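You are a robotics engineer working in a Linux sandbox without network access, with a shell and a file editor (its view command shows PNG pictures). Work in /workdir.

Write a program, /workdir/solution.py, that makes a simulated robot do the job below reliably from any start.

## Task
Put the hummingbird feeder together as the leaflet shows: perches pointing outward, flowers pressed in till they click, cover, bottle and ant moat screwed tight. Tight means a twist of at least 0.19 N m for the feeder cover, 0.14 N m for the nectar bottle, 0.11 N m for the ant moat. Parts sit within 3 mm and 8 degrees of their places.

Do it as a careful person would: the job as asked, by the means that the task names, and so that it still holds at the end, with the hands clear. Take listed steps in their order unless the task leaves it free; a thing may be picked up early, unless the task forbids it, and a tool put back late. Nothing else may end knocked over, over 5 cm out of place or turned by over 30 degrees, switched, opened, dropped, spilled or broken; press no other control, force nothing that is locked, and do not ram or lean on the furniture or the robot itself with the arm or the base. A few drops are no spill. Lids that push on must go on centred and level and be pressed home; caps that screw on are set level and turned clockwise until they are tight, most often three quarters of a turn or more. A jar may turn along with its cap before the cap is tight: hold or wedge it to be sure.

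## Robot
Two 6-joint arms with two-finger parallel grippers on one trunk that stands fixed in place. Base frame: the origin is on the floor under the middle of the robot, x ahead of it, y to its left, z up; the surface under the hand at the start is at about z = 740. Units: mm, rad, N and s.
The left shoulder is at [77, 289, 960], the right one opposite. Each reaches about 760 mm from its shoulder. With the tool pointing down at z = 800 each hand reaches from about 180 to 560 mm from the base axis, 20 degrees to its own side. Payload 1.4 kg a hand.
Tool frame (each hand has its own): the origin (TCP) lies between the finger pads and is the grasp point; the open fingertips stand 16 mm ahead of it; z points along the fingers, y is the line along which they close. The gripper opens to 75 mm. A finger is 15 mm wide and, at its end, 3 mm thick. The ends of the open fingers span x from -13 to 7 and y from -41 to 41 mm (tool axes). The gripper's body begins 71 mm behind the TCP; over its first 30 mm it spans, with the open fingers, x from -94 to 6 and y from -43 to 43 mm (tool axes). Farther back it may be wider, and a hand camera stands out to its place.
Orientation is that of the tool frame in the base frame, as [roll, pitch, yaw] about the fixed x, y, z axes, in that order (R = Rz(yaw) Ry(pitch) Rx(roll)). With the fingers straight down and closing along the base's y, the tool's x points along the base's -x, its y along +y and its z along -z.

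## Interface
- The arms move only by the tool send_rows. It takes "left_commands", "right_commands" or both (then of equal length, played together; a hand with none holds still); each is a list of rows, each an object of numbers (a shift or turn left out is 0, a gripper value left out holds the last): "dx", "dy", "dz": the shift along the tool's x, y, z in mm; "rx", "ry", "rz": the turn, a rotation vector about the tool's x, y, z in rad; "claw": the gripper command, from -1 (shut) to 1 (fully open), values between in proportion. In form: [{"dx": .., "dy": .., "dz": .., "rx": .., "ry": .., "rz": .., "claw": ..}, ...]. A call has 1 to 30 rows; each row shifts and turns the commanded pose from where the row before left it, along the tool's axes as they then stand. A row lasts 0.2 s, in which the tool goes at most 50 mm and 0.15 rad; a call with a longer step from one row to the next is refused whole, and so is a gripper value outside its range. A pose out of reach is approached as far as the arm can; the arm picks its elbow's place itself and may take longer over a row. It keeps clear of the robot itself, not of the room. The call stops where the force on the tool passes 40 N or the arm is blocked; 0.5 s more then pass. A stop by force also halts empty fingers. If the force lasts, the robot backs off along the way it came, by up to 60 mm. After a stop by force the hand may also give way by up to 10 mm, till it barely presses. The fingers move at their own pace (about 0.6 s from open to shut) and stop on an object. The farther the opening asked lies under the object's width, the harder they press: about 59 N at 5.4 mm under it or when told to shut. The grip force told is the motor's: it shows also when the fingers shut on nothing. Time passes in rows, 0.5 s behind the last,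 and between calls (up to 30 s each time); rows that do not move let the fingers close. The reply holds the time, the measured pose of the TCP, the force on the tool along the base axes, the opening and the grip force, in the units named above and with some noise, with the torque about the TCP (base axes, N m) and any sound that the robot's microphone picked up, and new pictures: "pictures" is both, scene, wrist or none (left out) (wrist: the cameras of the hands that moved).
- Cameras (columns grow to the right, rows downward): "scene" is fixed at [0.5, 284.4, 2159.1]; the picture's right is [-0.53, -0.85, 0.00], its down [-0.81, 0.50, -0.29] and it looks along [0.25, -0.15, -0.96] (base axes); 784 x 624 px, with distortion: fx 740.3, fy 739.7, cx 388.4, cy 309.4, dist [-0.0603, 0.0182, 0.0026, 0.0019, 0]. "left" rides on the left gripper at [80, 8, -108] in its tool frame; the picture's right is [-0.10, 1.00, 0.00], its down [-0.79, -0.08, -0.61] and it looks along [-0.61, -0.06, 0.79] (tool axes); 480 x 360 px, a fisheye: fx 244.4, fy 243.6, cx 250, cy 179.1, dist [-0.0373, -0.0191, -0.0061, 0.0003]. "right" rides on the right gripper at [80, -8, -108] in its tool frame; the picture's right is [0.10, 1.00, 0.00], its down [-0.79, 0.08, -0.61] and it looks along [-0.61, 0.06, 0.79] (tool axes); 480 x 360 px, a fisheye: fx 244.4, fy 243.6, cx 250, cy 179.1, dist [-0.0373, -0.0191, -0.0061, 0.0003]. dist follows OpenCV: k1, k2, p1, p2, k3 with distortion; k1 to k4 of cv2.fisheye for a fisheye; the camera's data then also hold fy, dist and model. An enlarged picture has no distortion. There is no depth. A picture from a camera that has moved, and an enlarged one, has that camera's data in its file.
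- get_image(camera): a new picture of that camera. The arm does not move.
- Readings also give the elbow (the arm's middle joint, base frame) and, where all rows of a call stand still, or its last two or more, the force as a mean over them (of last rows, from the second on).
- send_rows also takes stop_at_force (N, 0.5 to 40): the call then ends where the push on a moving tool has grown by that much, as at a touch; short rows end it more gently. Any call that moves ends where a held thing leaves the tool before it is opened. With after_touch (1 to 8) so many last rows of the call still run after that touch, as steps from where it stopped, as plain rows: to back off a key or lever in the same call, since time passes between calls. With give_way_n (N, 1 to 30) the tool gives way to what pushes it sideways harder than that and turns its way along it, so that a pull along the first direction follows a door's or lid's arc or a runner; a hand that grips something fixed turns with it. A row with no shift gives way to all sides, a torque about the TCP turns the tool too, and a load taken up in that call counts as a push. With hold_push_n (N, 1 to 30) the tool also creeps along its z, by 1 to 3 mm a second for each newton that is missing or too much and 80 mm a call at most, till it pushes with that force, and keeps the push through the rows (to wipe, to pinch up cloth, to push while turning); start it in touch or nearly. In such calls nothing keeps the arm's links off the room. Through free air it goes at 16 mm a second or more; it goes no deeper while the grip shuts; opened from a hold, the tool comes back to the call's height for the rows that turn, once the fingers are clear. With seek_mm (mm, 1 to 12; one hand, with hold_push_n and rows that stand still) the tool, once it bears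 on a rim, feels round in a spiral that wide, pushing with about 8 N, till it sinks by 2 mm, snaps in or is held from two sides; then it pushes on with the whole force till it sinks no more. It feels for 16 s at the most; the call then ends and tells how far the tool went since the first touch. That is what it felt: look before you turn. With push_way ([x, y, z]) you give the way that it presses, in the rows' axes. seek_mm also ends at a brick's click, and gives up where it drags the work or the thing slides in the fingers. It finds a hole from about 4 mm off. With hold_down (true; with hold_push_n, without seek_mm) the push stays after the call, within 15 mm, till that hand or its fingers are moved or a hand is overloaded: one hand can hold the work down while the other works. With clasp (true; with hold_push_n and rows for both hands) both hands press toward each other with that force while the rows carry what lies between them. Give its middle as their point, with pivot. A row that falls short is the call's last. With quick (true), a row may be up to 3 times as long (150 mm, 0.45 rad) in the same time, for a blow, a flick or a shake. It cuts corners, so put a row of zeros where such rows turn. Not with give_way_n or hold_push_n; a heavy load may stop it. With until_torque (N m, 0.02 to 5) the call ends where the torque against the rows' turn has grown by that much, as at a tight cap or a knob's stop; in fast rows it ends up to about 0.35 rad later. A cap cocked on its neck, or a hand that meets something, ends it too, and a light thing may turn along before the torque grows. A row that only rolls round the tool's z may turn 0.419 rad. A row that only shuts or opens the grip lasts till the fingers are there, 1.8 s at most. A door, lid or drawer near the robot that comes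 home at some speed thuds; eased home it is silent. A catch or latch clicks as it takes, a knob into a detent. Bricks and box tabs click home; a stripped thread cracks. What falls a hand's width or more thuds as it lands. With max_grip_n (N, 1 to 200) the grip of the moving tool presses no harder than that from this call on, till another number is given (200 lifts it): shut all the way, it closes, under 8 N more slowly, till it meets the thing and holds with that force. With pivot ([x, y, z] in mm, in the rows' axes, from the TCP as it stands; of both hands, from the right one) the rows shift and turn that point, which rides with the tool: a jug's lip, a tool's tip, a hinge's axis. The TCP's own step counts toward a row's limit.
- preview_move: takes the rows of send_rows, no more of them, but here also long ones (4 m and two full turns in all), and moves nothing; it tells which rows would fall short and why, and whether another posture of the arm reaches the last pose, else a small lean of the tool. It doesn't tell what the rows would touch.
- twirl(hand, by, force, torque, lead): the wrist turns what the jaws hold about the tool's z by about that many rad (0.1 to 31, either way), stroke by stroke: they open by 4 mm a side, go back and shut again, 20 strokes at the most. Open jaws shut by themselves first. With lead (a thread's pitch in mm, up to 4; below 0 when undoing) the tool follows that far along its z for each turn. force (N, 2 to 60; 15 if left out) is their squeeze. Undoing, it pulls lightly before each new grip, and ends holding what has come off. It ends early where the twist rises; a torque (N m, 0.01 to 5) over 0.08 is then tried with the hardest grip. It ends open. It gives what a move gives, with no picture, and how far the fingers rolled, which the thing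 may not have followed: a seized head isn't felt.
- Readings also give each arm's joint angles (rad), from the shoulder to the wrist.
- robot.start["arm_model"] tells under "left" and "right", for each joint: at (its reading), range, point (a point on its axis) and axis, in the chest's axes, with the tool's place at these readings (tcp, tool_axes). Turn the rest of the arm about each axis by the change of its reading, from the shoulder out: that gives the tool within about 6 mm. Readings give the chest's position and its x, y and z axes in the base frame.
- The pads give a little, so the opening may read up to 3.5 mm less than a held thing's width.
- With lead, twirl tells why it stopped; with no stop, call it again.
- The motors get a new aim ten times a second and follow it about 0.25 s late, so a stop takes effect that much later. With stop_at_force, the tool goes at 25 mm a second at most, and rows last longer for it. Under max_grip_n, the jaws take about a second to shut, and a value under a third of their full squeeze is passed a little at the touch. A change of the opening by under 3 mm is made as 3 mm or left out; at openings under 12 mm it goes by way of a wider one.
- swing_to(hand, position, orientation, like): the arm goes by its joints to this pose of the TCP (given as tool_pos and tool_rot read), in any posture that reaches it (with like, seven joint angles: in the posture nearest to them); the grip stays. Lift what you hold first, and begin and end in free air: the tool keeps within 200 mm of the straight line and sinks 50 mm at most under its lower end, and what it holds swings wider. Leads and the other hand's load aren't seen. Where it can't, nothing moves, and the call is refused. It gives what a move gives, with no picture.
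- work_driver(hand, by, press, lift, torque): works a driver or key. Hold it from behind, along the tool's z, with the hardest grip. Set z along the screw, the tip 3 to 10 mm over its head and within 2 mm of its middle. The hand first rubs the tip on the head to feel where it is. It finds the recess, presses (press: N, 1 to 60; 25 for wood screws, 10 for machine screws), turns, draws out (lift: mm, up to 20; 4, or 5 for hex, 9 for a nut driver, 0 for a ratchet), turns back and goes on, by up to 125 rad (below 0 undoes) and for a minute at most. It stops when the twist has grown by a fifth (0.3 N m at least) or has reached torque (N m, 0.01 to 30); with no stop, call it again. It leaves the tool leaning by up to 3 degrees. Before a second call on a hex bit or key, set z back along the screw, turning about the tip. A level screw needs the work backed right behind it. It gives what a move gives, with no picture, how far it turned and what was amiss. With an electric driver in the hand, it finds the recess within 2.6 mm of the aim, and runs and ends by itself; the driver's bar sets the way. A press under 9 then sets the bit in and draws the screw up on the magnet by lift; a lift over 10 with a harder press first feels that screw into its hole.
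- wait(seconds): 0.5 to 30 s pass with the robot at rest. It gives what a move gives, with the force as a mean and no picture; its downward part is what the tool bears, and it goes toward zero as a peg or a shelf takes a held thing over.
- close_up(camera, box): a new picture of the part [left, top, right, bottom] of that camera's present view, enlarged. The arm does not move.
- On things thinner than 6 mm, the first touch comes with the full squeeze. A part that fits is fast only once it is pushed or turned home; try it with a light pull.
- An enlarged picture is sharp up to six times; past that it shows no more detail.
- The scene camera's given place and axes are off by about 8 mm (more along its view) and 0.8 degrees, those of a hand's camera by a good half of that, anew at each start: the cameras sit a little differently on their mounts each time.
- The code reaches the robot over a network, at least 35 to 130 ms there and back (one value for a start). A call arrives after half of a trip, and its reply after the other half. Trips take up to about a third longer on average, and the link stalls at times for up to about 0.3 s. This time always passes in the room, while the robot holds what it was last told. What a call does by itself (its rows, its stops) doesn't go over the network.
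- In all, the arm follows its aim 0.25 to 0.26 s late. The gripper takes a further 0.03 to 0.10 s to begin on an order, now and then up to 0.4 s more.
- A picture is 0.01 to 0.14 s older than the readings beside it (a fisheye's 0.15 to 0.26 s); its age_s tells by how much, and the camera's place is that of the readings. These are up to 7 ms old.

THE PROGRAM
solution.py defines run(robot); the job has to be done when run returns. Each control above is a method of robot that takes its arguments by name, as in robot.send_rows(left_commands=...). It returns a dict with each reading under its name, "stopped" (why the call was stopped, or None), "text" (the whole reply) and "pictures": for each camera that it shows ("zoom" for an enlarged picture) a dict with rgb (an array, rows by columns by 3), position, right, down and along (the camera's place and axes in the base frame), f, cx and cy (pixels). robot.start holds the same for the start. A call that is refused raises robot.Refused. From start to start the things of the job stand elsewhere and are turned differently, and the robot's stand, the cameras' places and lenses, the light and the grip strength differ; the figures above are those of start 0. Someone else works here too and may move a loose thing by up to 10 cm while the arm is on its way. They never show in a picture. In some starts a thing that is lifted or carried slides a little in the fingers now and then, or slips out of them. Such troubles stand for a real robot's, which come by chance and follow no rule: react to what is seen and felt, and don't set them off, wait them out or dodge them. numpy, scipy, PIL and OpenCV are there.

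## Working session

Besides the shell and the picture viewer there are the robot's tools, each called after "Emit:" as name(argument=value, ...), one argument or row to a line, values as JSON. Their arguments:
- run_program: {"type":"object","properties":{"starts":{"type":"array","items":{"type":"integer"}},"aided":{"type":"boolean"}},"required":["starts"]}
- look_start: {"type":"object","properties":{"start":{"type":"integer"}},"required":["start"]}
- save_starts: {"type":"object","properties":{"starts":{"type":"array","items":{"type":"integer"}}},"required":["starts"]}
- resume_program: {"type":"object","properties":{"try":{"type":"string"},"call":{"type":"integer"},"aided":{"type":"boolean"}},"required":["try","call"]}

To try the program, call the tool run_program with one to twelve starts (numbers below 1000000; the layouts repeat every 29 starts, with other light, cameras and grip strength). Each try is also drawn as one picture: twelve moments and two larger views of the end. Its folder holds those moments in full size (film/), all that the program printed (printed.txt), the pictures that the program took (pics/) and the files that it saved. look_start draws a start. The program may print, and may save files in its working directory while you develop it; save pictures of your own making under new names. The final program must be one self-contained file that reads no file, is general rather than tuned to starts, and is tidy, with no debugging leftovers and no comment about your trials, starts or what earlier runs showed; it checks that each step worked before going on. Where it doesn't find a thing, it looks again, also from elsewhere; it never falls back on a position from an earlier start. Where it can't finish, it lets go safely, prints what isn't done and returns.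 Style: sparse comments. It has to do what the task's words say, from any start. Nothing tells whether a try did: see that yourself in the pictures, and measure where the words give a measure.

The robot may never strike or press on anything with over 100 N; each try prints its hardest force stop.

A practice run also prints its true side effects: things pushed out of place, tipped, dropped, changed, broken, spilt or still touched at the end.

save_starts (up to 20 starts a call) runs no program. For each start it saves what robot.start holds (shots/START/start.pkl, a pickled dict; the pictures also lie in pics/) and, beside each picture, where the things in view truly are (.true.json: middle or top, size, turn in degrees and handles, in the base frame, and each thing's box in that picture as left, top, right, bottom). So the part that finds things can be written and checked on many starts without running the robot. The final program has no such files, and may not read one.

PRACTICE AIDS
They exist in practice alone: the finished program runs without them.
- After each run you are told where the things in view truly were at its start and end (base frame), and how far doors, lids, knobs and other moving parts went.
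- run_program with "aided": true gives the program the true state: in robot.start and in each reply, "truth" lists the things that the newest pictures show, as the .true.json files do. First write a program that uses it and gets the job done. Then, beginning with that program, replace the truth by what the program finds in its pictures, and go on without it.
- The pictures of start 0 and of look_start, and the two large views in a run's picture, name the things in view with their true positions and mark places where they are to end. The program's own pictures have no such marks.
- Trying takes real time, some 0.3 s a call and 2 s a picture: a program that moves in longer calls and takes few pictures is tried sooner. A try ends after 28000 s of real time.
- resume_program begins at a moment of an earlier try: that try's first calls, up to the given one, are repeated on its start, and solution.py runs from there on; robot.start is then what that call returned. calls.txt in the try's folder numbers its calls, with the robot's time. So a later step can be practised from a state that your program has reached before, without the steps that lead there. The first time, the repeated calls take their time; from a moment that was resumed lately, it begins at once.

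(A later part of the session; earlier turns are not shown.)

Emit:
run_program(
  starts=[295,296,297,298,299,300,301,302,303,304,305,306],
)

```text
start 295: the program ran to its end; ended at 1424 s after 775 calls; force stops 0; side effects: none; picture: runs/058_start295/film.png
truly, at the start (base frame, mm): feeder basin middle [535.0, 122.0, 754.0], turned -174.0 degrees; perch middle [296.0, 228.0, 746.0], turned 149.0 degrees; perch middle [668.0, 218.0, 746.0], turned 94.0 degrees; perch middle [345.0, 126.0, 746.0], turned -68.0 degrees; perch middle [333.0, 556.0, 746.0], turned -79.0 degrees; perch middle [339.0, 35.0, 746.0], turned -37.0 degrees; feeder cover middle [389.0, -180.0, 756.0], turned 178.0 degrees; feeding flower middle [311.0, 485.0, 750.0], turned -35.0 degrees; feeding flower middle [560.0, 422.0, 750.0], turned 118.0 degrees; feeding flower middle [326.0, 328.0, 750.0], turned 169.0 degrees; feeding flower middle [426.0, 586.0, 750.0], turned 169.0 degrees; feeding flower middle [531.0, 356.0, 750.0], turned 135.0 degrees; nectar bottle middle [594.0, -28.0, 768.0], turned -130.0 degrees; ant moat middle [436.0, -25.0, 762.0], turned -55.0 degrees; drying board middle [450.0, 390.0, 750.0], turned -90.0 degrees; bottle block middle [569.0, -124.0, 755.0], turned -79.0 degrees
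truly, at the end (base frame, mm): feeder basin middle [359.0, -165.0, 754.0], turned -58.0 degrees; perch middle [293.0, -104.0, 757.0], turned 140.0 degrees; perch middle [286.0, -211.0, 757.0], turned -149.0 degrees; perch middle [397.0, -78.0, 757.0], turned 69.0 degrees; perch middle [454.0, -168.0, 757.0], turned -4.0 degrees; perch middle [385.0, -251.0, 757.0], turned -77.0 degrees; feeder cover middle [363.0, -162.0, 776.0], turned -17.0 degrees; feeding flower middle [319.0, -163.0, 776.0], turned -21.0 degrees; feeding flower middle [399.0, -188.0, 776.0], turned -4.0 degrees; feeding flower middle [399.0, -136.0, 776.0], turned 132.0 degrees; feeding flower middle [350.0, -204.0, 776.0], turned 17.0 degrees; feeding flower middle [349.0, -121.0, 776.0], turned 64.0 degrees; nectar bottle middle [363.0, -162.0, 860.0], turned -106.0 degrees; ant moat middle [363.0, -162.0, 970.0], turned -110.0 degrees; drying board middle [450.0, 390.0, 750.0], turned -90.0 degrees
The feeder is put together.

start 296: the program ran to its end; ended at 1536 s after 841 calls; force stops 0; side effects: none; picture: runs/058_start296/film.png
truly, at the start (base frame, mm): feeder basin middle [302.0, -43.0, 754.0], turned -8.0 degrees; perch middle [308.0, 98.0, 746.0], turned -61.0 degrees; perch middle [262.0, 300.0, 746.0], turned -160.0 degrees; perch middle [251.0, 388.0, 746.0], turned -177.0 degrees; perch middle [301.0, 527.0, 746.0], turned -7.0 degrees; perch middle [524.0, 29.0, 746.0], turned -12.0 degrees; feeder cover middle [307.0, -236.0, 756.0], turned 87.0 degrees; feeding flower middle [484.0, 202.0, 750.0], turned 99.0 degrees; feeding flower middle [427.0, 532.0, 750.0], turned 101.0 degrees; feeding flower middle [489.0, 323.0, 750.0], turned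 146.0 degrees; feeding flower middle [577.0, 58.0, 750.0], turned 87.0 degrees; feeding flower middle [544.0, 243.0, 750.0], turned 107.0 degrees; nectar bottle middle [375.0, -412.0, 768.0], turned -140.0 degrees; ant moat middle [548.0, -53.0, 762.0], turned 131.0 degrees; drying board middle [400.0, 340.0, 750.0], turned -90.0 degrees; bottle block middle [500.0, -200.0, 755.0], turned -90.0 degrees
truly, at the end (base frame, mm): feeder basin middle [333.0, -67.0, 754.0], turned 140.0 degrees; perch middle [241.0, -93.0, 757.0], turned -166.0 degrees; perch middle [281.0, 6.0, 757.0], turned 123.0 degrees; perch middle [323.0, -162.0, 757.0], turned -94.0 degrees; perch middle [413.0, -105.0, 757.0], turned -22.0 degrees; perch middle [387.0, -1.0, 757.0], turned 51.0 degrees; feeder cover middle [329.0, -71.0, 776.0], turned -17.0 degrees; feeding flower middle [317.0, -113.0, 776.0], turned 26.0 degrees; feeding flower middle [315.0, -29.0, 776.0], turned 80.0 degrees; feeding flower middle [366.0, -96.0, 776.0], turned 8.0 degrees; feeding flower middle [285.0, -72.0, 776.0], turned 148.0 degrees; feeding flower middle [365.0, -44.0, 776.0], turned 12.0 degrees; nectar bottle middle [329.0, -71.0, 860.0], turned 6.0 degrees; ant moat middle [329.0, -71.0, 970.0], turned 117.0 degrees; drying board middle [400.0, 340.0, 750.0], turned -90.0 degrees; bottle block middle [500.0, -200.0, 755.0], turned -90.0 degrees
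Setback: the left hand met something
The feeder is put together.

start 297: the program ran to its end; ended at 1652 s after 913 calls; force stops 0; side effects: none; picture: runs/058_start297/film.png
truly, at the start (base frame, mm): feeder basin middle [431.0, 130.0, 754.0], turned 88.0 degrees; perch middle [346.0, 370.0, 746.0], turned 28.0 degrees; perch middle [311.0, 534.0, 746.0], turned -166.0 degrees; perch middle [539.0, 573.0, 746.0], turned 147.0 degrees; perch middle [494.0, 329.0, 761.0], turned 1.0 degrees; perch middle [300.0, 99.0, 746.0], turned -83.0 degrees; feeder cover middle [356.0, -94.0, 756.0], turned 169.0 degrees; feeding flower middle [307.0, 245.0, 750.0], turned 111.0 degrees; feeding flower middle [397.0, 546.0, 750.0], turned 85.0 degrees; feeding flower middle [391.0, 465.0, 750.0], turned -112.0 degrees; feeding flower middle [557.0, 285.0, 750.0], turned 136.0 degrees; feeding flower middle [551.0, 403.0, 750.0], turned -38.0 degrees; nectar bottle middle [601.0, -121.0, 827.0], turned 0.0 degrees; ant moat middle [479.0, -329.0, 762.0], turned 14.0 degrees; drying board middle [472.0, 381.0, 750.0], turned -89.0 degrees; bottle block middle [558.0, -55.0, 755.0], turned -122.0 degrees
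truly, at the end (base frame, mm): feeder basin middle [332.0, 42.0, 754.0], turned -61.0 degrees; perch middle [258.0, 0.0, 757.0], turned -151.0 degrees; perch middle [428.0, 35.0, 757.0], turned -6.0 degrees; perch middle [375.0, 128.0, 757.0], turned 65.0 degrees; perch middle [270.0, 106.0, 757.0], turned 138.0 degrees; perch middle [355.0, -44.0, 757.0], turned -79.0 degrees; feeder cover middle [337.0, 45.0, 776.0], turned 52.0 degrees; feeding flower middle [325.0, 87.0, 776.0], turned 74.0 degrees; feeding flower middle [293.0, 46.0, 776.0], turned 82.0 degrees; feeding flower middle [374.0, 69.0, 776.0], turned -139.0 degrees; feeding flower middle [322.0, 3.0, 776.0], turned 2.0 degrees; feeding flower middle [372.0, 18.0, 776.0], turned -179.0 degrees; nectar bottle middle [337.0, 45.0, 860.0], turned -180.0 degrees; ant moat middle [337.0, 45.0, 970.0], turned -90.0 degrees; drying board middle [490.0, 349.0, 750.0], turned -87.0 degrees
Setback: the flower is not where it was
Setback: the flower is not where it was
Setback: the left hand met something
The feeder is put together.

start 298: the program ran to its end; ended at 1734 s after 956 calls; force stops 0; side effects: none; picture: runs/058_start298/film.png
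truly, at the start (base frame, mm): feeder basin middle [495.0, -50.0, 754.0], turned -90.0 degrees; perch middle [287.0, 77.0, 746.0], turned -170.0 degrees; perch middle [308.0, 457.0, 746.0], turned 107.0 degrees; perch middle [338.0, -86.0, 746.0], turned 114.0 degrees; perch middle [632.0, -130.0, 746.0], turned 62.0 degrees; perch middle [627.0, -39.0, 746.0], turned -105.0 degrees; feeder cover middle [403.0, -280.0, 756.0], turned 180.0 degrees; feeding flower middle [573.0, 137.0, 750.0], turned -53.0 degrees; feeding flower middle [353.0, 305.0, 750.0], turned 93.0 degrees; feeding flower middle [371.0, 255.0, 750.0], turned 93.0 degrees; feeding flower middle [344.0, 171.0, 750.0], turned -109.0 degrees; feeding flower middle [570.0, 209.0, 750.0], turned -57.0 degrees; nectar bottle middle [410.0, -488.0, 768.0], turned -89.0 degrees; ant moat middle [573.0, -445.0, 762.0], turned 54.0 degrees; drying board middle [450.0, 240.0, 750.0], turned -90.0 degrees; bottle block middle [550.0, -300.0, 755.0], turned -90.0 degrees
truly, at the end (base frame, mm): feeder basin middle [353.0, -79.0, 754.0], turned 148.0 degrees; perch middle [266.0, -119.0, 757.0], turned -158.0 degrees; perch middle [439.0, -106.0, 757.0], turned -14.0 degrees; perch middle [399.0, -7.0, 757.0], turned 57.0 degrees; perch middle [292.0, -14.0, 757.0], turned 130.0 degrees; perch middle [357.0, -175.0, 757.0], turned -86.0 degrees; feeder cover middle [350.0, -84.0, 776.0], turned -4.0 degrees; feeding flower middle [348.0, -128.0, 776.0], turned -164.0 degrees; feeding flower middle [308.0, -95.0, 776.0], turned -114.0 degrees; feeding flower middle [327.0, -47.0, 776.0], turned -86.0 degrees; feeding flower middle [378.0, -50.0, 776.0], turned -82.0 degrees; feeding flower middle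 [391.0, -100.0, 776.0], turned -169.0 degrees; nectar bottle middle [350.0, -84.0, 860.0], turned 18.0 degrees; ant moat middle [350.0, -84.0, 970.0], turned 139.0 degrees; drying board middle [450.0, 240.0, 750.0], turned -90.0 degrees; bottle block middle [550.0, -300.0, 755.0], turned -90.0 degrees
Setback: the grip on the flower failed
The feeder is put together.

start 299: the program ran to its end; ended at 1815 s after 1037 calls; force stops 0; side effects: none; picture: runs/058_start299/film.png
truly, at the start (base frame, mm): feeder basin middle [555.0, -27.0, 754.0], turned 170.0 degrees; perch middle [632.0, 375.0, 746.0], turned -83.0 degrees; perch middle [549.0, 342.0, 746.0], turned 29.0 degrees; perch middle [531.0, 175.0, 746.0], turned -139.0 degrees; perch middle [344.0, 103.0, 746.0], turned 31.0 degrees; perch middle [340.0, 13.0, 746.0], turned 152.0 degrees; feeder cover middle [371.0, -271.0, 756.0], turned 176.0 degrees; feeding flower middle [307.0, 401.0, 751.0], turned -74.0 degrees; feeding flower middle [310.0, 271.0, 750.0], turned 44.0 degrees; feeding flower middle [468.0, 126.0, 750.0], turned 176.0 degrees; feeding flower middle [408.0, 479.0, 750.0], turned -180.0 degrees; feeding flower middle [607.0, 111.0, 750.0], turned 81.0 degrees; nectar bottle middle [547.0, -344.0, 827.0], turned -62.0 degrees; ant moat middle [478.0, -523.0, 762.0], turned -100.0 degrees; drying board middle [420.0, 312.0, 750.0], turned -90.0 degrees; bottle block middle [553.0, -258.0, 755.0], turned -64.0 degrees
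truly, at the end (base frame, mm): feeder basin middle [401.0, -85.0, 754.0], turned 133.0 degrees; perch middle [307.0, -101.0, 757.0], turned -173.0 degrees; perch middle [381.0, -179.0, 757.0], turned -100.0 degrees; perch middle [463.0, -27.0, 757.0], turned 44.0 degrees; perch middle [477.0, -133.0, 757.0], turned -29.0 degrees; perch middle [358.0, -7.0, 757.0], turned 115.0 degrees; feeder cover middle [397.0, -89.0, 776.0], turned 133.0 degrees; feeding flower middle [354.0, -95.0, 776.0], turned -26.0 degrees; feeding flower middle [436.0, -111.0, 776.0], turned 70.0 degrees; feeding flower middle [430.0, -59.0, 776.0], turned 100.0 degrees; feeding flower middle [389.0, -132.0, 776.0], turned -152.0 degrees; feeding flower middle [379.0, -49.0, 776.0], turned -57.0 degrees; nectar bottle middle [397.0, -89.0, 860.0], turned 89.0 degrees; ant moat middle [397.0, -89.0, 970.0], turned -102.0 degrees; drying board middle [420.0, 312.0, 750.0], turned -90.0 degrees; bottle block middle [553.0, -258.0, 755.0], turned -64.0 degrees
Setback: the perch could not be lined up
Setback: the perch could not be lined up
Setback: the moat is not where it was
The feeder is put together.

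start 300: the program ran to its end; ended at 1511 s after 852 calls; force stops 0; side effects: none; picture: runs/058_start300/film.png
truly, at the start (base frame, mm): feeder basin middle [446.0, 95.0, 754.0], turned -72.0 degrees; perch middle [372.0, 570.0, 746.0], turned 165.0 degrees; perch middle [299.0, 474.0, 746.0], turned 92.0 degrees; perch middle [301.0, 264.0, 746.0], turned -142.0 degrees; perch middle [372.0, 345.0, 755.0], turned -23.0 degrees; perch middle [659.0, 478.0, 746.0], turned 169.0 degrees; feeder cover middle [435.0, -185.0, 756.0], turned -117.0 degrees; feeding flower middle [376.0, 242.0, 750.0], turned 76.0 degrees; feeding flower middle [575.0, 412.0, 750.0], turned -79.0 degrees; feeding flower middle [468.0, 549.0, 750.0], turned -178.0 degrees; feeding flower middle [302.0, 85.0, 750.0], turned 80.0 degrees; feeding flower middle [570.0, 310.0, 750.0], turned -112.0 degrees; nectar bottle middle [587.0, -99.0, 768.0], turned -180.0 degrees; ant moat middle [620.0, -395.0, 762.0], turned -77.0 degrees; drying board middle [450.0, 390.0, 750.0], turned -90.0 degrees; bottle block middle [634.0, -184.0, 755.0], turned -80.0 degrees
truly, at the end (base frame, mm): feeder basin middle [354.0, -67.0, 754.0], turned 152.0 degrees; perch middle [394.0, 8.0, 757.0], turned 63.0 degrees; perch middle [270.0, -112.0, 757.0], turned -154.0 degrees; perch middle [365.0, -162.0, 757.0], turned -82.0 degrees; perch middle [288.0, -7.0, 757.0], turned 134.0 degrees; perch middle [442.0, -88.0, 757.0], turned -9.0 degrees; feeder cover middle [352.0, -72.0, 776.0], turned 131.0 degrees; feeding flower middle [335.0, -32.0, 776.0], turned -158.0 degrees; feeding flower middle [308.0, -76.0, 776.0], turned 156.0 degrees; feeding flower middle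 [342.0, -115.0, 776.0], turned -146.0 degrees; feeding flower middle [385.0, -43.0, 776.0], turned 24.0 degrees; feeding flower middle [390.0, -95.0, 776.0], turned 118.0 degrees; nectar bottle middle [352.0, -72.0, 860.0], turned 39.0 degrees; ant moat middle [352.0, -72.0, 970.0], turned 161.0 degrees; drying board middle [450.0, 390.0, 750.0], turned -90.0 degrees
Setback: the bottle is not where it was
The feeder is put together.

start 301: the program ran to its end; ended at 1635 s after 919 calls; force stops 0; side effects: none; picture: runs/058_start301/film.png
truly, at the start (base frame, mm): feeder basin middle [502.0, -37.0, 754.0], turned 96.0 degrees; perch middle [295.0, 451.0, 746.0], turned -77.0 degrees; perch middle [249.0, 120.0, 746.0], turned -107.0 degrees; perch middle [242.0, 250.0, 746.0], turned 94.0 degrees; perch middle [567.0, 250.0, 746.0], turned -165.0 degrees; perch middle [345.0, 44.0, 746.0], turned -82.0 degrees; feeder cover middle [370.0, -227.0, 756.0], turned 84.0 degrees; feeding flower middle [311.0, 184.0, 750.0], turned 121.0 degrees; feeding flower middle [493.0, 376.0, 750.0], turned -34.0 degrees; feeding flower middle [496.0, 260.0, 750.0], turned -14.0 degrees; feeding flower middle [292.0, 335.0, 750.0], turned -140.0 degrees; feeding flower middle [282.0, -120.0, 750.0], turned -128.0 degrees; nectar bottle middle [485.0, -475.0, 768.0], turned -89.0 degrees; ant moat middle [318.0, -365.0, 762.0], turned -28.0 degrees; bottle block middle [500.0, -250.0, 755.0], turned -90.0 degrees; drying board middle [400.0, 290.0, 750.0], turned -90.0 degrees
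truly, at the end (base frame, mm): feeder basin middle [352.0, -51.0, 754.0], turned 0.0 degrees; perch middle [405.0, 28.0, 757.0], turned 54.0 degrees; perch middle [265.0, -74.0, 757.0], turned -162.0 degrees; perch middle [298.0, 28.0, 757.0], turned 126.0 degrees; perch middle [439.0, -73.0, 757.0], turned -17.0 degrees; perch middle [352.0, -137.0, 757.0], turned -89.0 degrees; feeder cover middle [352.0, -46.0, 776.0], turned -78.0 degrees; feeding flower middle [381.0, -13.0, 776.0], turned -61.0 degrees; feeding flower middle [347.0, -90.0, 776.0], turned -164.0 degrees; feeding flower middle [392.0, -64.0, 776.0], turned -131.0 degrees; feeding flower middle [309.0, -55.0, 776.0], turned 7.0 degrees; feeding flower middle [330.0, -8.0, 776.0], turned -137.0 degrees; nectar bottle middle [352.0, -46.0, 860.0], turned -94.0 degrees; ant moat middle [352.0, -46.0, 970.0], turned 121.0 degrees; drying board middle [400.0, 290.0, 750.0], turned -90.0 degrees; bottle block middle [500.0, -250.0, 755.0], turned -90.0 degrees
Setback: the right hand met something
The feeder is put together.

start 302: the program ran to its end; ended at 1786 s after 974 calls; force stops 0; side effects: none; picture: runs/058_start302/film.png
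truly, at the start (base frame, mm): feeder basin middle [378.0, 11.0, 754.0], turned -61.0 degrees; perch middle [682.0, 238.0, 746.0], turned -27.0 degrees; perch middle [471.0, 342.0, 761.0], turned 0.0 degrees; perch middle [313.0, 397.0, 746.0], turned -40.0 degrees; perch middle [359.0, 226.0, 746.0], turned -5.0 degrees; perch middle [540.0, 32.0, 746.0], turned 5.0 degrees; feeder cover middle [407.0, -252.0, 756.0], turned 30.0 degrees; feeding flower middle [368.0, 465.0, 750.0], turned -43.0 degrees; feeding flower middle [330.0, 172.0, 750.0], turned 9.0 degrees; feeding flower middle [532.0, 313.0, 750.0], turned 119.0 degrees; feeding flower middle [300.0, 248.0, 750.0], turned -148.0 degrees; feeding flower middle [559.0, 118.0, 750.0], turned 83.0 degrees; nectar bottle middle [675.0, -301.0, 767.0], turned -15.0 degrees; ant moat middle [592.0, -103.0, 762.0], turned -173.0 degrees; drying board middle [450.0, 290.0, 750.0], turned -90.0 degrees; bottle block middle [567.0, -289.0, 755.0], turned -89.0 degrees
truly, at the end (base frame, mm): feeder basin middle [391.0, -82.0, 754.0], turned 15.0 degrees; perch middle [314.0, -127.0, 757.0], turned -146.0 degrees; perch middle [422.0, 8.0, 757.0], turned 69.0 degrees; perch middle [414.0, -165.0, 757.0], turned -75.0 degrees; perch middle [481.0, -82.0, 757.0], turned -3.0 degrees; perch middle [319.0, -20.0, 757.0], turned 141.0 degrees; feeder cover middle [390.0, -77.0, 776.0], turned -60.0 degrees; feeding flower middle [434.0, -82.0, 776.0], turned 146.0 degrees; feeding flower middle [408.0, -37.0, 776.0], turned -118.0 degrees; feeding flower middle [352.0, -99.0, 776.0], turned -18.0 degrees; feeding flower middle [399.0, -120.0, 776.0], turned -163.0 degrees; feeding flower middle [357.0, -47.0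, 776.0], turned -3.0 degrees; nectar bottle middle [390.0, -77.0, 860.0], turned -24.0 degrees; ant moat middle [390.0, -77.0, 970.0], turned 57.0 degrees; drying board middle [456.0, 305.0, 750.0], turned -91.0 degrees; bottle block middle [566.0, -289.0, 755.0], turned -89.0 degrees
Setback: the perch is not where it was
Setback: the flower is not where it was
Setback: the left hand met something
The feeder is put together.

start 303: the program ran to its end; ended at 1472 s after 769 calls; force stops 0; side effects: none; picture: runs/058_start303/film.png
truly, at the start (base frame, mm): feeder basin middle [524.0, 101.0, 754.0], turned 90.0 degrees; perch middle [358.0, 623.0, 746.0], turned -10.0 degrees; perch middle [312.0, 553.0, 746.0], turned 161.0 degrees; perch middle [352.0, 226.0, 746.0], turned -6.0 degrees; perch middle [583.0, 437.0, 746.0], turned 67.0 degrees; perch middle [594.0, 592.0, 746.0], turned -58.0 degrees; feeder cover middle [416.0, -239.0, 756.0], turned -122.0 degrees; feeding flower middle [574.0, 334.0, 750.0], turned -81.0 degrees; feeding flower middle [362.0, 405.0, 750.0], turned -6.0 degrees; feeding flower middle [466.0, 224.0, 750.0], turned 13.0 degrees; feeding flower middle [298.0, 415.0, 750.0], turned 13.0 degrees; feeding flower middle [542.0, 245.0, 750.0], turned 49.0 degrees; nectar bottle middle [626.0, -201.0, 768.0], turned -49.0 degrees; ant moat middle [390.0, 9.0, 762.0], turned 94.0 degrees; drying board middle [450.0, 440.0, 750.0], turned -90.0 degrees; bottle block middle [611.0, -92.0, 755.0], turned -101.0 degrees
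truly, at the end (base frame, mm): feeder basin middle [364.0, -62.0, 754.0], turned -6.0 degrees; perch middle [356.0, -147.0, 757.0], turned -95.0 degrees; perch middle [318.0, 22.0, 757.0], turned 120.0 degrees; perch middle [448.0, -93.0, 757.0], turned -23.0 degrees; perch middle [275.0, -77.0, 757.0], turned -167.0 degrees; perch middle [425.0, 11.0, 757.0], turned 49.0 degrees; feeder cover middle [364.0, -57.0, 776.0], turned 39.0 degrees; feeding flower middle [322.0, -46.0, 776.0], turned 176.0 degrees; feeding flower middle [392.0, -91.0, 776.0], turned -118.0 degrees; feeding flower middle [405.0, -41.0, 776.0], turned 113.0 degrees; feeding flower middle [341.0, -94.0, 776.0], turned -32.0 degrees; feeding flower middle [362.0, -13.0, 776.0], turned 113.0 degrees; nectar bottle middle [364.0, -57.0, 860.0], turned 11.0 degrees; ant moat middle [364.0, -57.0, 970.0], turned 103.0 degrees; drying board middle [450.0, 440.0, 750.0], turned -90.0 degrees
Setback: the moat is not where it was
The feeder is put together.

start 304: the program ran to its end; ended at 1633 s after 906 calls; force stops 0; side effects: none; picture: runs/058_start304/film.png
truly, at the start (base frame, mm): feeder basin middle [480.0, -75.0, 754.0], turned 101.0 degrees; perch middle [524.0, 411.0, 746.0], turned 98.0 degrees; perch middle [306.0, 108.0, 746.0], turned -128.0 degrees; perch middle [467.0, 445.0, 746.0], turned -93.0 degrees; perch middle [659.0, 281.0, 746.0], turned -164.0 degrees; perch middle [300.0, 17.0, 746.0], turned 160.0 degrees; feeder cover middle [339.0, -357.0, 756.0], turned 12.0 degrees; feeding flower middle [549.0, 199.0, 750.0], turned -122.0 degrees; feeding flower middle [372.0, 85.0, 750.0], turned 132.0 degrees; feeding flower middle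 [342.0, 401.0, 750.0], turned 155.0 degrees; feeding flower middle [333.0, -42.0, 750.0], turned -78.0 degrees; feeding flower middle [341.0, -128.0, 750.0], turned 1.0 degrees; nectar bottle middle [543.0, -227.0, 827.0], turned 147.0 degrees; ant moat middle [472.0, -443.0, 762.0], turned -115.0 degrees; drying board middle [450.0, 240.0, 750.0], turned -90.0 degrees; bottle block middle [496.0, -309.0, 755.0], turned -81.0 degrees
truly, at the end (base frame, mm): feeder basin middle [365.0, -146.0, 754.0], turned -139.0 degrees; perch middle [308.0, -82.0, 757.0], turned 132.0 degrees; perch middle [377.0, -241.0, 757.0], turned -85.0 degrees; perch middle [285.0, -186.0, 757.0], turned -157.0 degrees; perch middle [415.0, -72.0, 757.0], turned 59.0 degrees; perch middle [457.0, -171.0, 757.0], turned -13.0 degrees; feeder cover middle [369.0, -150.0, 776.0], turned -131.0 degrees; feeding flower middle [412.0, -154.0, 776.0], turned 130.0 degrees; feeding flower middle [386.0, -110.0, 776.0], turned 60.0 degrees; feeding flower middle [331.0, -173.0, 776.0], turned -13.0 degrees; feeding flower middle [379.0, -193.0, 776.0], turned -141.0 degrees; feeding flower middle [335.0, -121.0, 776.0], turned -4.0 degrees; nectar bottle middle [369.0, -150.0, 860.0], turned -80.0 degrees; ant moat middle [369.0, -150.0, 970.0], turned 121.0 degrees; drying board middle [450.0, 240.0, 750.0], turned -90.0 degrees; bottle block middle [496.0, -309.0, 755.0], turned -81.0 degrees
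The feeder is put together.

start 305: the program ran to its end; ended at 1793 s after 975 calls; force stops 0; side effects: none; picture: runs/058_start305/film.png
truly, at the start (base frame, mm): feeder basin middle [545.0, 1.0, 754.0], turned -92.0 degrees; perch middle [643.0, 131.0, 746.0], turned -38.0 degrees; perch middle [361.0, 114.0, 746.0], turned 165.0 degrees; perch middle [370.0, 37.0, 746.0], turned 86.0 degrees; perch middle [353.0, 202.0, 746.0], turned 85.0 degrees; perch middle [656.0, 244.0, 746.0], turned 38.0 degrees; feeder cover middle [443.0, -307.0, 756.0], turned -4.0 degrees; feeding flower middle [595.0, 320.0, 750.0], turned -85.0 degrees; feeding flower middle [521.0, 506.0, 751.0], turned -90.0 degrees; feeding flower middle [374.0, 322.0, 750.0], turned 6.0 degrees; feeding flower middle [356.0, 261.0, 750.0], turned -38.0 degrees; feeding flower middle [383.0, -33.0, 750.0], turned -98.0 degrees; nectar bottle middle [581.0, -384.0, 768.0], turned 162.0 degrees; ant moat middle [497.0, -184.0, 762.0], turned -15.0 degrees; bottle block middle [600.0, -250.0, 755.0], turned -90.0 degrees; drying board middle [489.0, 310.0, 750.0], turned -88.0 degrees
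truly, at the end (base frame, mm): feeder basin middle [420.0, -72.0, 754.0], turned 166.0 degrees; perch middle [349.0, -136.0, 757.0], turned -140.0 degrees; perch middle [441.0, 11.0, 757.0], turned 76.0 degrees; perch middle [341.0, -29.0, 757.0], turned 148.0 degrees; perch middle [509.0, -71.0, 757.0], turned 4.0 degrees; perch middle [453.0, -162.0, 757.0], turned -68.0 degrees; feeder cover middle [419.0, -77.0, 776.0], turned -42.0 degrees; feeding flower middle [440.0, -116.0, 776.0], turned 160.0 degrees; feeding flower middle [389.0, -110.0, 776.0], turned -168.0 degrees; feeding flower middle [462.0, -68.0, 776.0], turned 51.0 degrees; feeding flower middle [423.0, -34.0, 776.0], turned -61.0 degrees; feeding flower middle [378.0, -59.0, 776.0], turned 51.0 degrees; nectar bottle middle [419.0, -77.0, 860.0], turned 51.0 degrees; ant moat middle [419.0, -77.0, 970.0], turned 135.0 degrees; drying board middle [489.0, 310.0, 750.0], turned -88.0 degrees
Setback: the perch could not be lined up
Setback: the perch could not be lined up
The feeder is put together.

start 306: the program ran to its end; ended at 1892 s after 982 calls; force stops 0; side effects: none; picture: runs/058_start306/film.png
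truly, at the start (base frame, mm): feeder basin middle [455.0, 30.0, 754.0], turned 100.0 degrees; perch middle [376.0, 303.0, 746.0], turned 108.0 degrees; perch middle [685.0, 172.0, 746.0], turned -72.0 degrees; perch middle [356.0, 396.0, 746.0], turned 66.0 degrees; perch middle [687.0, 90.0, 746.0], turned -83.0 degrees; perch middle [424.0, 571.0, 746.0], turned 123.0 degrees; feeder cover middle [454.0, -398.0, 756.0], turned -50.0 degrees; feeding flower middle [592.0, 150.0, 750.0], turned 79.0 degrees; feeding flower middle [420.0, 489.0, 750.0], turned 40.0 degrees; feeding flower middle [382.0, 201.0, 750.0], turned -28.0 degrees; feeding flower middle [593.0, 268.0, 752.0], turned 126.0 degrees; feeding flower middle [623.0, 392.0, 750.0], turned -39.0 degrees; nectar bottle middle [693.0, 5.0, 768.0], turned -56.0 degrees; ant moat middle [696.0, -144.0, 762.0], turned -156.0 degrees; drying board middle [512.0, 340.0, 750.0], turned -86.0 degrees; bottle block middle [600.0, -200.0, 755.0], turned -90.0 degrees
truly, at the end (base frame, mm): feeder basin middle [419.0, -80.0, 754.0], turned -3.0 degrees; perch middle [504.0, -107.0, 757.0], turned -21.0 degrees; perch middle [477.0, -4.0, 757.0], turned 51.0 degrees; perch middle [414.0, -166.0, 757.0], turned -93.0 degrees; perch middle [331.0, -98.0, 757.0], turned -165.0 degrees; perch middle [370.0, 2.0, 757.0], turned 123.0 degrees; feeder cover middle [419.0, -75.0, 776.0], turned -127.0 degrees; feeding flower middle [434.0, -33.0, 776.0], turned -17.0 degrees; feeding flower middle [383.0, -100.0, 776.0], turned 32.0 degrees; feeding flower middle [463.0, -76.0, 776.0], turned 67.0 degrees; feeding flower middle [432.0, -117.0, 776.0], turned -147.0 degrees; feeding flower middle [384.0, -48.0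, 776.0], turned -46.0 degrees; nectar bottle middle [419.0, -75.0, 860.0], turned -168.0 degrees; ant moat middle [419.0, -75.0, 970.0], turned 99.0 degrees; drying board middle [512.0, 340.0, 750.0], turned -86.0 degrees
Setback: the left hand met something
Setback: the left arm was stopped: out of reach
The feeder is put together.
```

```bash
cd /workdir; ls runs/058_start295 runs/058_start295/film | head -50; cat runs/058_start295/printed.txt; tail -30 runs/058_start295/calls.txt | cut -c1-260; ls start0 start0/pics
```

```text
runs/058_start295:
calls.txt
film
film.png
pics
printed.txt
solution.py

runs/058_start295/film:
00_0s.png
01_43s.png
02_85s.png
03_146s.png
04_213s.png
05_343s.png
06_478s.png
07_697s.png
08_819s.png
09_1014s.png
10_1190s.png
11_1424s.png
The feeder is put together.
746 1360.3 s close_up
747 1371.2 s send_rows
748 1372.4 s send_rows
749 1372.4 s close_up
750 1372.6 s close_up
751 1374.8 s send_rows
752 1376.4 s send_rows
753 1377.7 s send_rows
754 1383.1 s send_rows
755 1384.4 s send_rows
756 1385.4 s send_rows
757 1385.5 s close_up
758 1394.9 s send_rows
759 1395.0 s close_up
760 1395.1 s close_up
761 1397.4 s send_rows
762 1399.1 s send_rows
763 1400.5 s send_rows
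764 1401.9 s send_rows
765 1403.2 s send_rows
766 1404.2 s send_rows
767 1404.2 s close_up
768 1408.8 s close_up
769 1413.3 s send_rows
770 1413.3 s close_up
771 1417.8 s close_up
772 1417.9 s close_up
773 1418.1 s close_up
774 1423.0 s send_rows
775 1424.4 s send_rows
start0:
pics

start0/pics:
000_left.json
000_left.png
000_right.json
000_right.png
000_scene.json
000_scene.png
```

View /workdir/runs/058_start306/film.png

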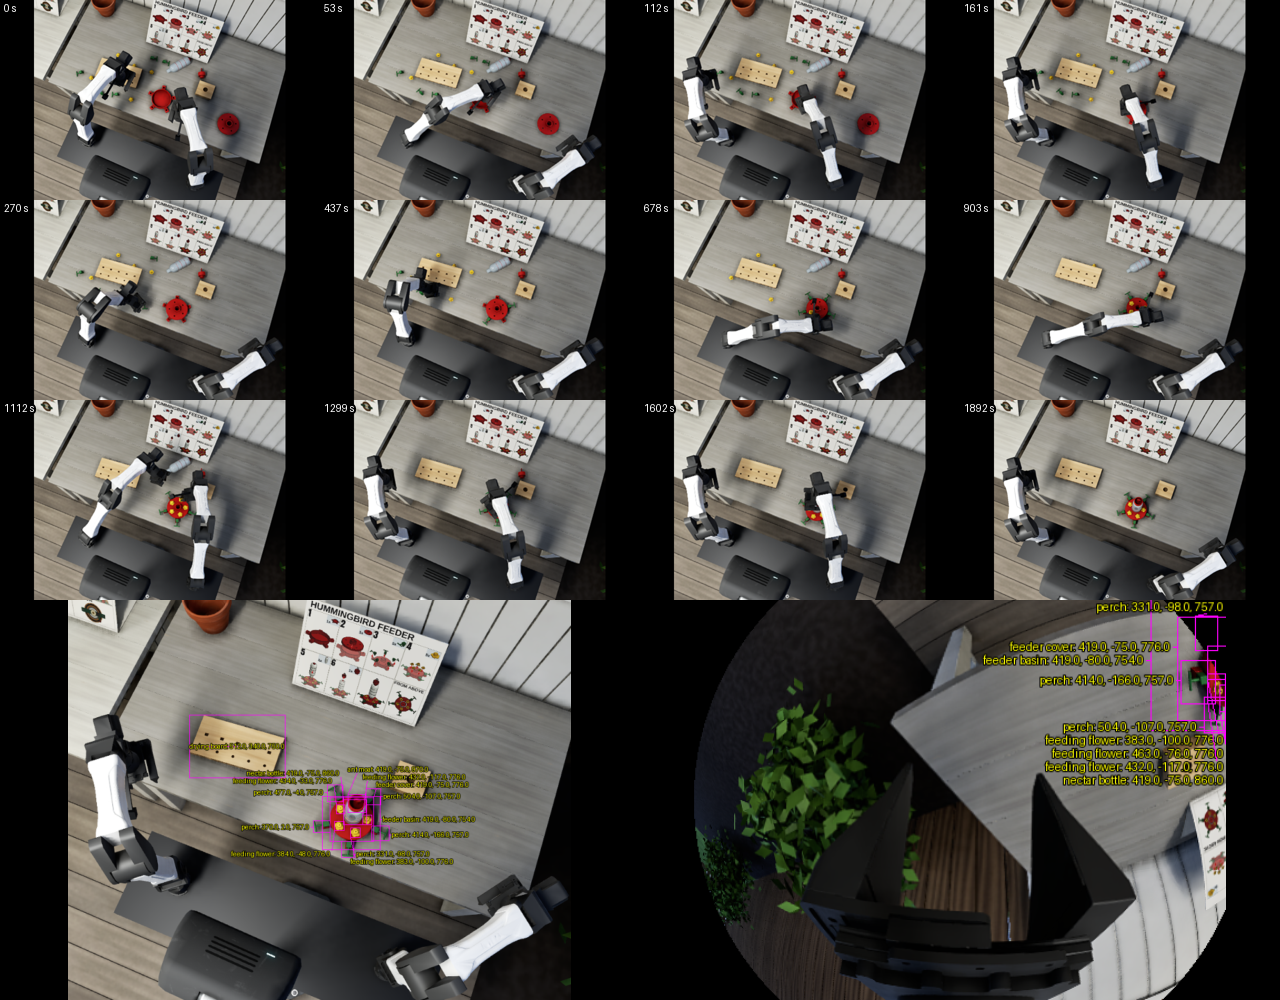

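```bash
mkdir -p /tmp/chk && cd /tmp/chk && cat > m.py <<'E'
import numpy as np
D={
295:((363,-162),(359,-165,-58),[(293,-104,140),(286,-211,-149),(397,-78,69),(454,-168,-4),(385,-251,-77)],[(319,-163),(399,-188),(399,-136),(350,-204),(349,-121)]),
296:((329,-71),(333,-67,140),[(241,-93,-166),(281,6,123),(323,-162,-94),(413,-105,-22),(387,-1,51)],[(317,-113),(315,-29),(366,-96),(285,-72),(365,-44)]),
297:((337,45),(332,42,-61),[(258,0,-151),(428,35,-6),(375,128,65),(270,106,138),(355,-44,-79)],[(325,87),(293,46),(374,69),(322,3),(372,18)]),
298:((350,-84),(353,-79,148),[(266,-119,-158),(439,-106,-14),(399,-7,57),(292,-14,130),(357,-175,-86)],[(348,-128),(308,-95),(327,-47),(378,-50),(391,-100)]),
299:((397,-89),(401,-85,133),[(307,-101,-173),(381,-179,-100),(463,-27,44),(477,-133,-29),(358,-7,115)],[(354,-95),(436,-111),(430,-59),(389,-132),(379,-49)]),
300:((352,-72),(354,-67,152),[(394,8,63),(270,-112,-154),(365,-162,-82),(288,-7,134),(442,-88,-9)],[(335,-32),(308,-76),(342,-115),(385,-43),(390,-95)]),
301:((352,-46),(352,-51,0),[(405,28,54),(265,-74,-162),(298,28,126),(439,-73,-17),(352,-137,-89)],[(381,-13),(347,-90),(392,-64),(309,-55),(330,-8)]),
302:((390,-77),(391,-82,15),[(314,-127,-146),(422,8,69),(414,-165,-75),(481,-82,-3),(319,-20,141)],[(434,-82),(408,-37),(352,-99),(399,-120),(357,-47)]),
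303:((364,-57),(364,-62,-6),[(356,-147,-95),(318,22,120),(448,-93,-23),(275,-77,-167),(425,11,49)],[(322,-46),(392,-91),(405,-41),(341,-94),(362,-13)]),
304:((369,-150),(365,-146,-139),[(308,-82,132),(377,-241,-85),(285,-186,-157),(415,-72,59),(457,-171,-13)],[(412,-154),(386,-110),(331,-173),(379,-193),(335,-121)]),
305:((419,-77),(420,-72,166),[(349,-136,-140),(441,11,76),(341,-29,148),(509,-71,4),(453,-162,-68)],[(440,-116),(389,-110),(462,-68),(423,-34),(378,-59)]),
306:((419,-75),(419,-80,-3),[(504,-107,-21),(477,-4,51),(414,-166,-93),(331,-98,-165),(370,2,123)],[(434,-33),(383,-100),(463,-76),(432,-117),(384,-48)]),
}
for s,(c,b,P,F) in D.items():
    c=np.array(c);P=np.array(P,float);F=np.array(F,float)
    d=P[:,:2]-c; r=np.hypot(*d.T); a=np.degrees(np.arctan2(d[:,1],d[:,0]))
    e=(P[:,2]-a+180)%360-180
    sp=np.diff(np.sort(a))
    f=F-c; rf=np.hypot(*f.T); af=np.diff(np.sort(np.degrees(np.arctan2(f[:,1],f[:,0]))))
    print(s,'perch r %.1f-%.1f off outward %.1f deg spacing %.0f-%.0f'%(r.min(),r.max(),abs(e).max(),sp.min(),sp.max()),'| flower r %.1f-%.1f spacing %.0f-%.0f'%(rf.min(),rf.max(),af.min(),af.max()),'| basin box off %.1f'%np.hypot(*(np.array(b[:2])-c)))
E
python m.py; ls /workdir/runs/058_start297/film; ls /workdir/runs/058_start297/pics | wc -l; ls /workdir/runs/058_start297/pics | head -20
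```

```text
295 perch r 90.6-91.7 off outward 1.5 deg spacing 71-72 | flower r 43.3-44.4 spacing 71-73 | basin box off 5.0
296 perch r 90.6-91.2 off outward 1.1 deg spacing 72-72 | flower r 43.7-45.0 spacing 71-73 | basin box off 5.7
297 perch r 90.6-91.5 off outward 0.7 deg spacing 72-72 | flower r 43.7-44.6 spacing 71-73 | basin box off 5.8
298 perch r 90.9-91.7 off outward 0.6 deg spacing 71-72 | flower r 43.4-44.0 spacing 71-73 | basin box off 5.8
299 perch r 90.6-91.4 off outward 0.8 deg spacing 71-72 | flower r 43.4-44.8 spacing 71-72 | basin box off 5.7
300 perch r 90.4-91.4 off outward 1.1 deg spacing 72-72 | flower r 43.5-44.4 spacing 72-72 | basin box off 5.4
301 perch r 91.0-91.6 off outward 1.0 deg spacing 72-73 | flower r 43.9-44.3 spacing 71-73 | basin box off 5.0
302 perch r 90.8-91.2 off outward 0.7 deg spacing 72-73 | flower r 43.9-44.6 spacing 72-72 | basin box off 5.1
303 perch r 90.4-91.4 off outward 0.9 deg spacing 71-72 | flower r 43.4-44.0 spacing 71-73 | basin box off 5.0
304 perch r 90.5-91.4 off outward 0.5 deg spacing 72-73 | flower r 43.2-44.7 spacing 72-73 | basin box off 5.7
305 perch r 90.2-91.6 off outward 0.4 deg spacing 72-72 | flower r 43.2-44.8 spacing 71-74 | basin box off 5.1
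306 perch r 90.8-91.7 off outward 0.5 deg spacing 71-73 | flower r 43.8-44.6 spacing 71-72 | basin box off 5.0
00_0s.png
01_54s.png
02_104s.png
03_169s.png
04_263s.png
05_409s.png
06_603s.png
07_731s.png
08_918s.png
09_1137s.png
10_1402s.png
11_1652s.png
774
000_left.json
000_left.png
000_right.json
000_right.png
000_scene.json
000_scene.png
001_zoom.json
001_zoom.png
002_zoom.json
002_zoom.png
006_scene.json
006_scene.png
007_zoom.json
007_zoom.png
008_zoom.json
008_zoom.png
009_zoom.json
009_zoom.png
010_zoom.json
010_zoom.png
```

View /workdir/runs/058_start297/film.png

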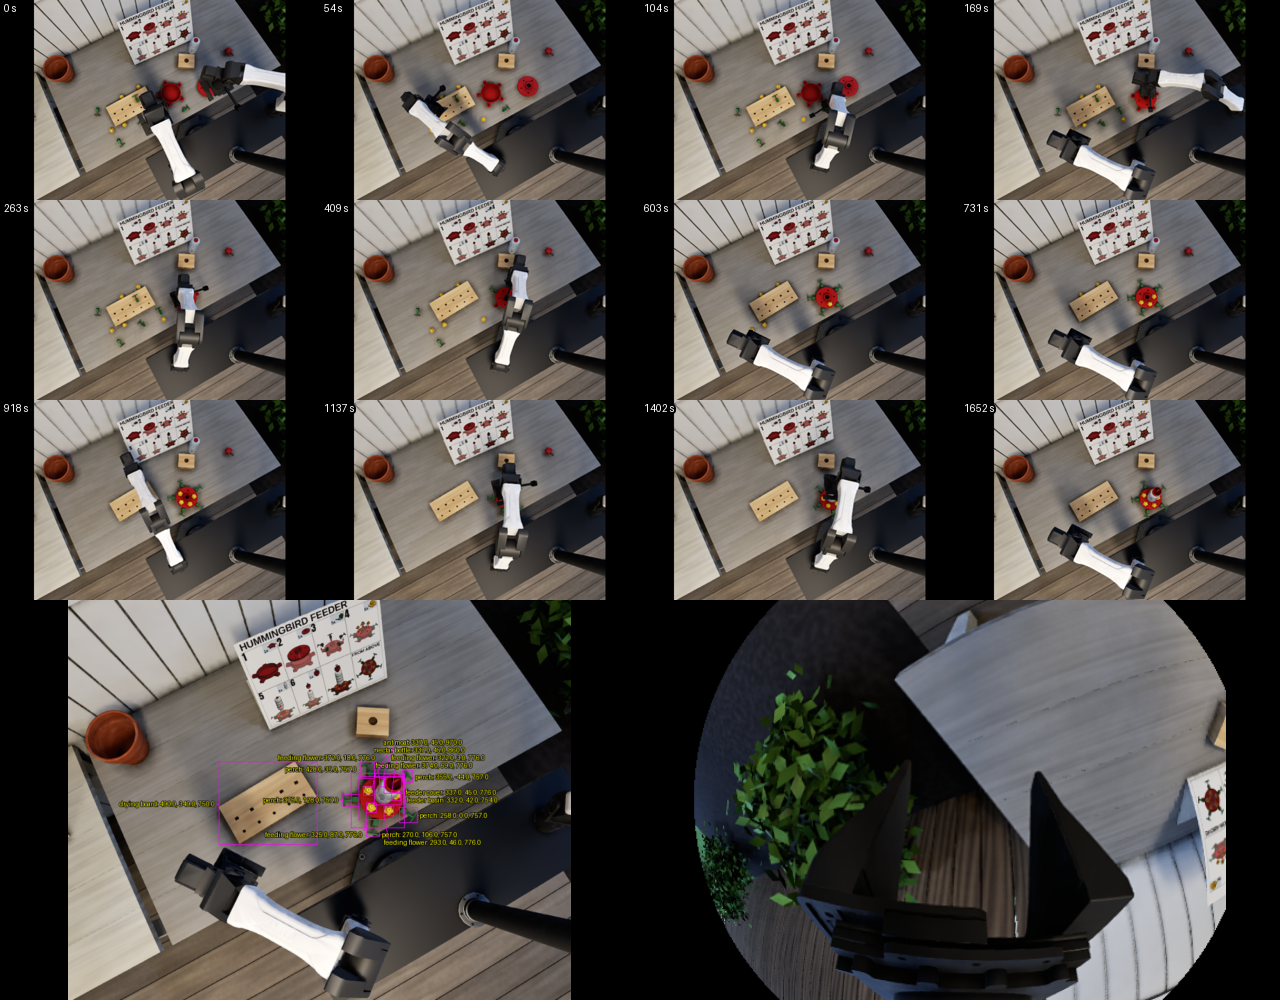

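```bash
cd /workdir/runs/058_start297; python - <<'E'
import cv2, numpy as np, glob
fs=sorted(glob.glob('film/*.png'))
im=[cv2.imread(f) for f in fs]
print(im[0].shape)
t=[]
for f,i in zip(fs,im):
    c=i[230:470,180:440].copy()
    c=cv2.resize(c,None,fx=1.25,fy=1.25)
    cv2.putText(c,f[5:-4],(4,16),0,0.55,(0,255,255),2)
    t.append(c)
m=np.vstack([np.hstack(t[k:k+4]) for k in (0,4,8)])
cv2.imwrite('/workdir/pics/m297.png',m)
E
cat pics/001_zoom.json | head -30; ls pics | grep scene
```

```text
(400, 640, 3)
{"position": [186.8, 303.3, 1120.0], "right": [0.1057, 0.9944, 0.0098], "down": [0.7822, -0.0892, 0.6167], "along": [0.6141, -0.0575, -0.7871], "f": 377.4, "cx": 239.8, "cy": 225.0, "age_s": 0.223}000_scene.json
000_scene.png
006_scene.json
006_scene.png
430_scene.json
430_scene.png
519_scene.json
519_scene.png
```

View /workdir/pics/m297.png

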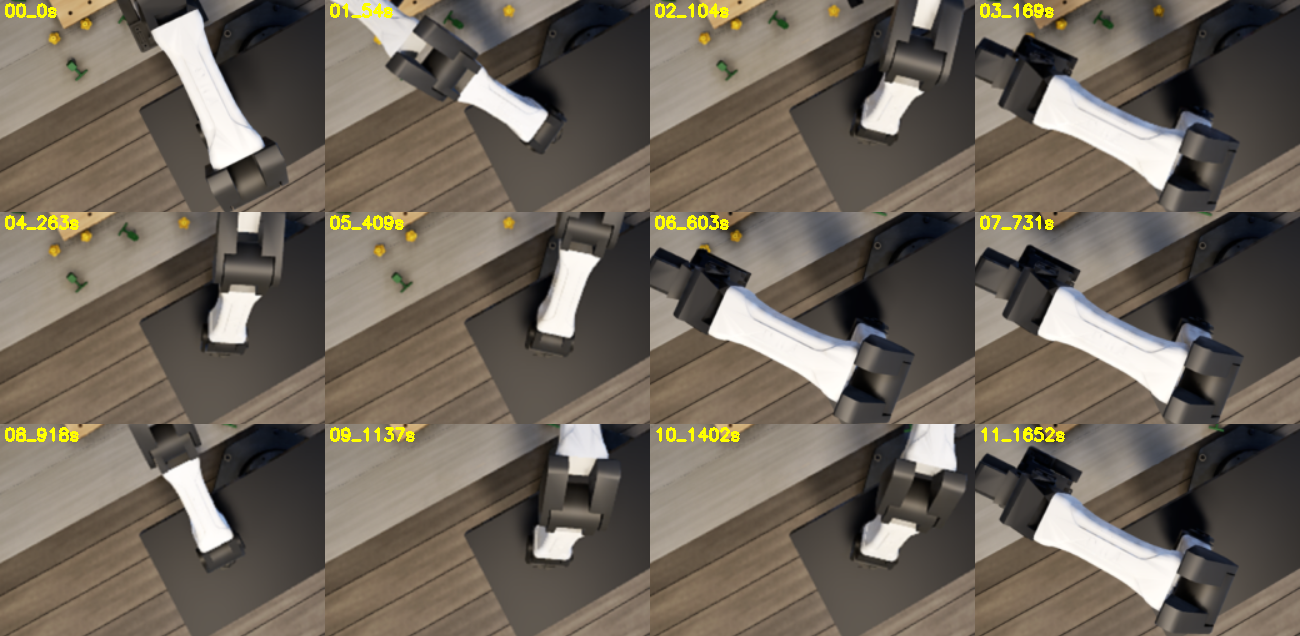

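```bash
cd /workdir/runs/058_start297; python - <<'E'
import cv2, numpy as np, glob
fs=sorted(glob.glob('film/*.png'))
im=[cv2.imread(f) for f in fs]
t=[]
for f,i in zip(fs,im):
    c=i[140:300,170:340].copy()
    c=cv2.resize(c,None,fx=2,fy=2,interpolation=cv2.INTER_CUBIC)
    cv2.putText(c,f[5:-4],(4,16),0,0.55,(0,255,255),2)
    t.append(c)
m=np.vstack([np.hstack(t[k:k+4]) for k in (0,4,8)])
cv2.imwrite('/workdir/pics/m297.png',m)
E
```

```text
(no output)
```

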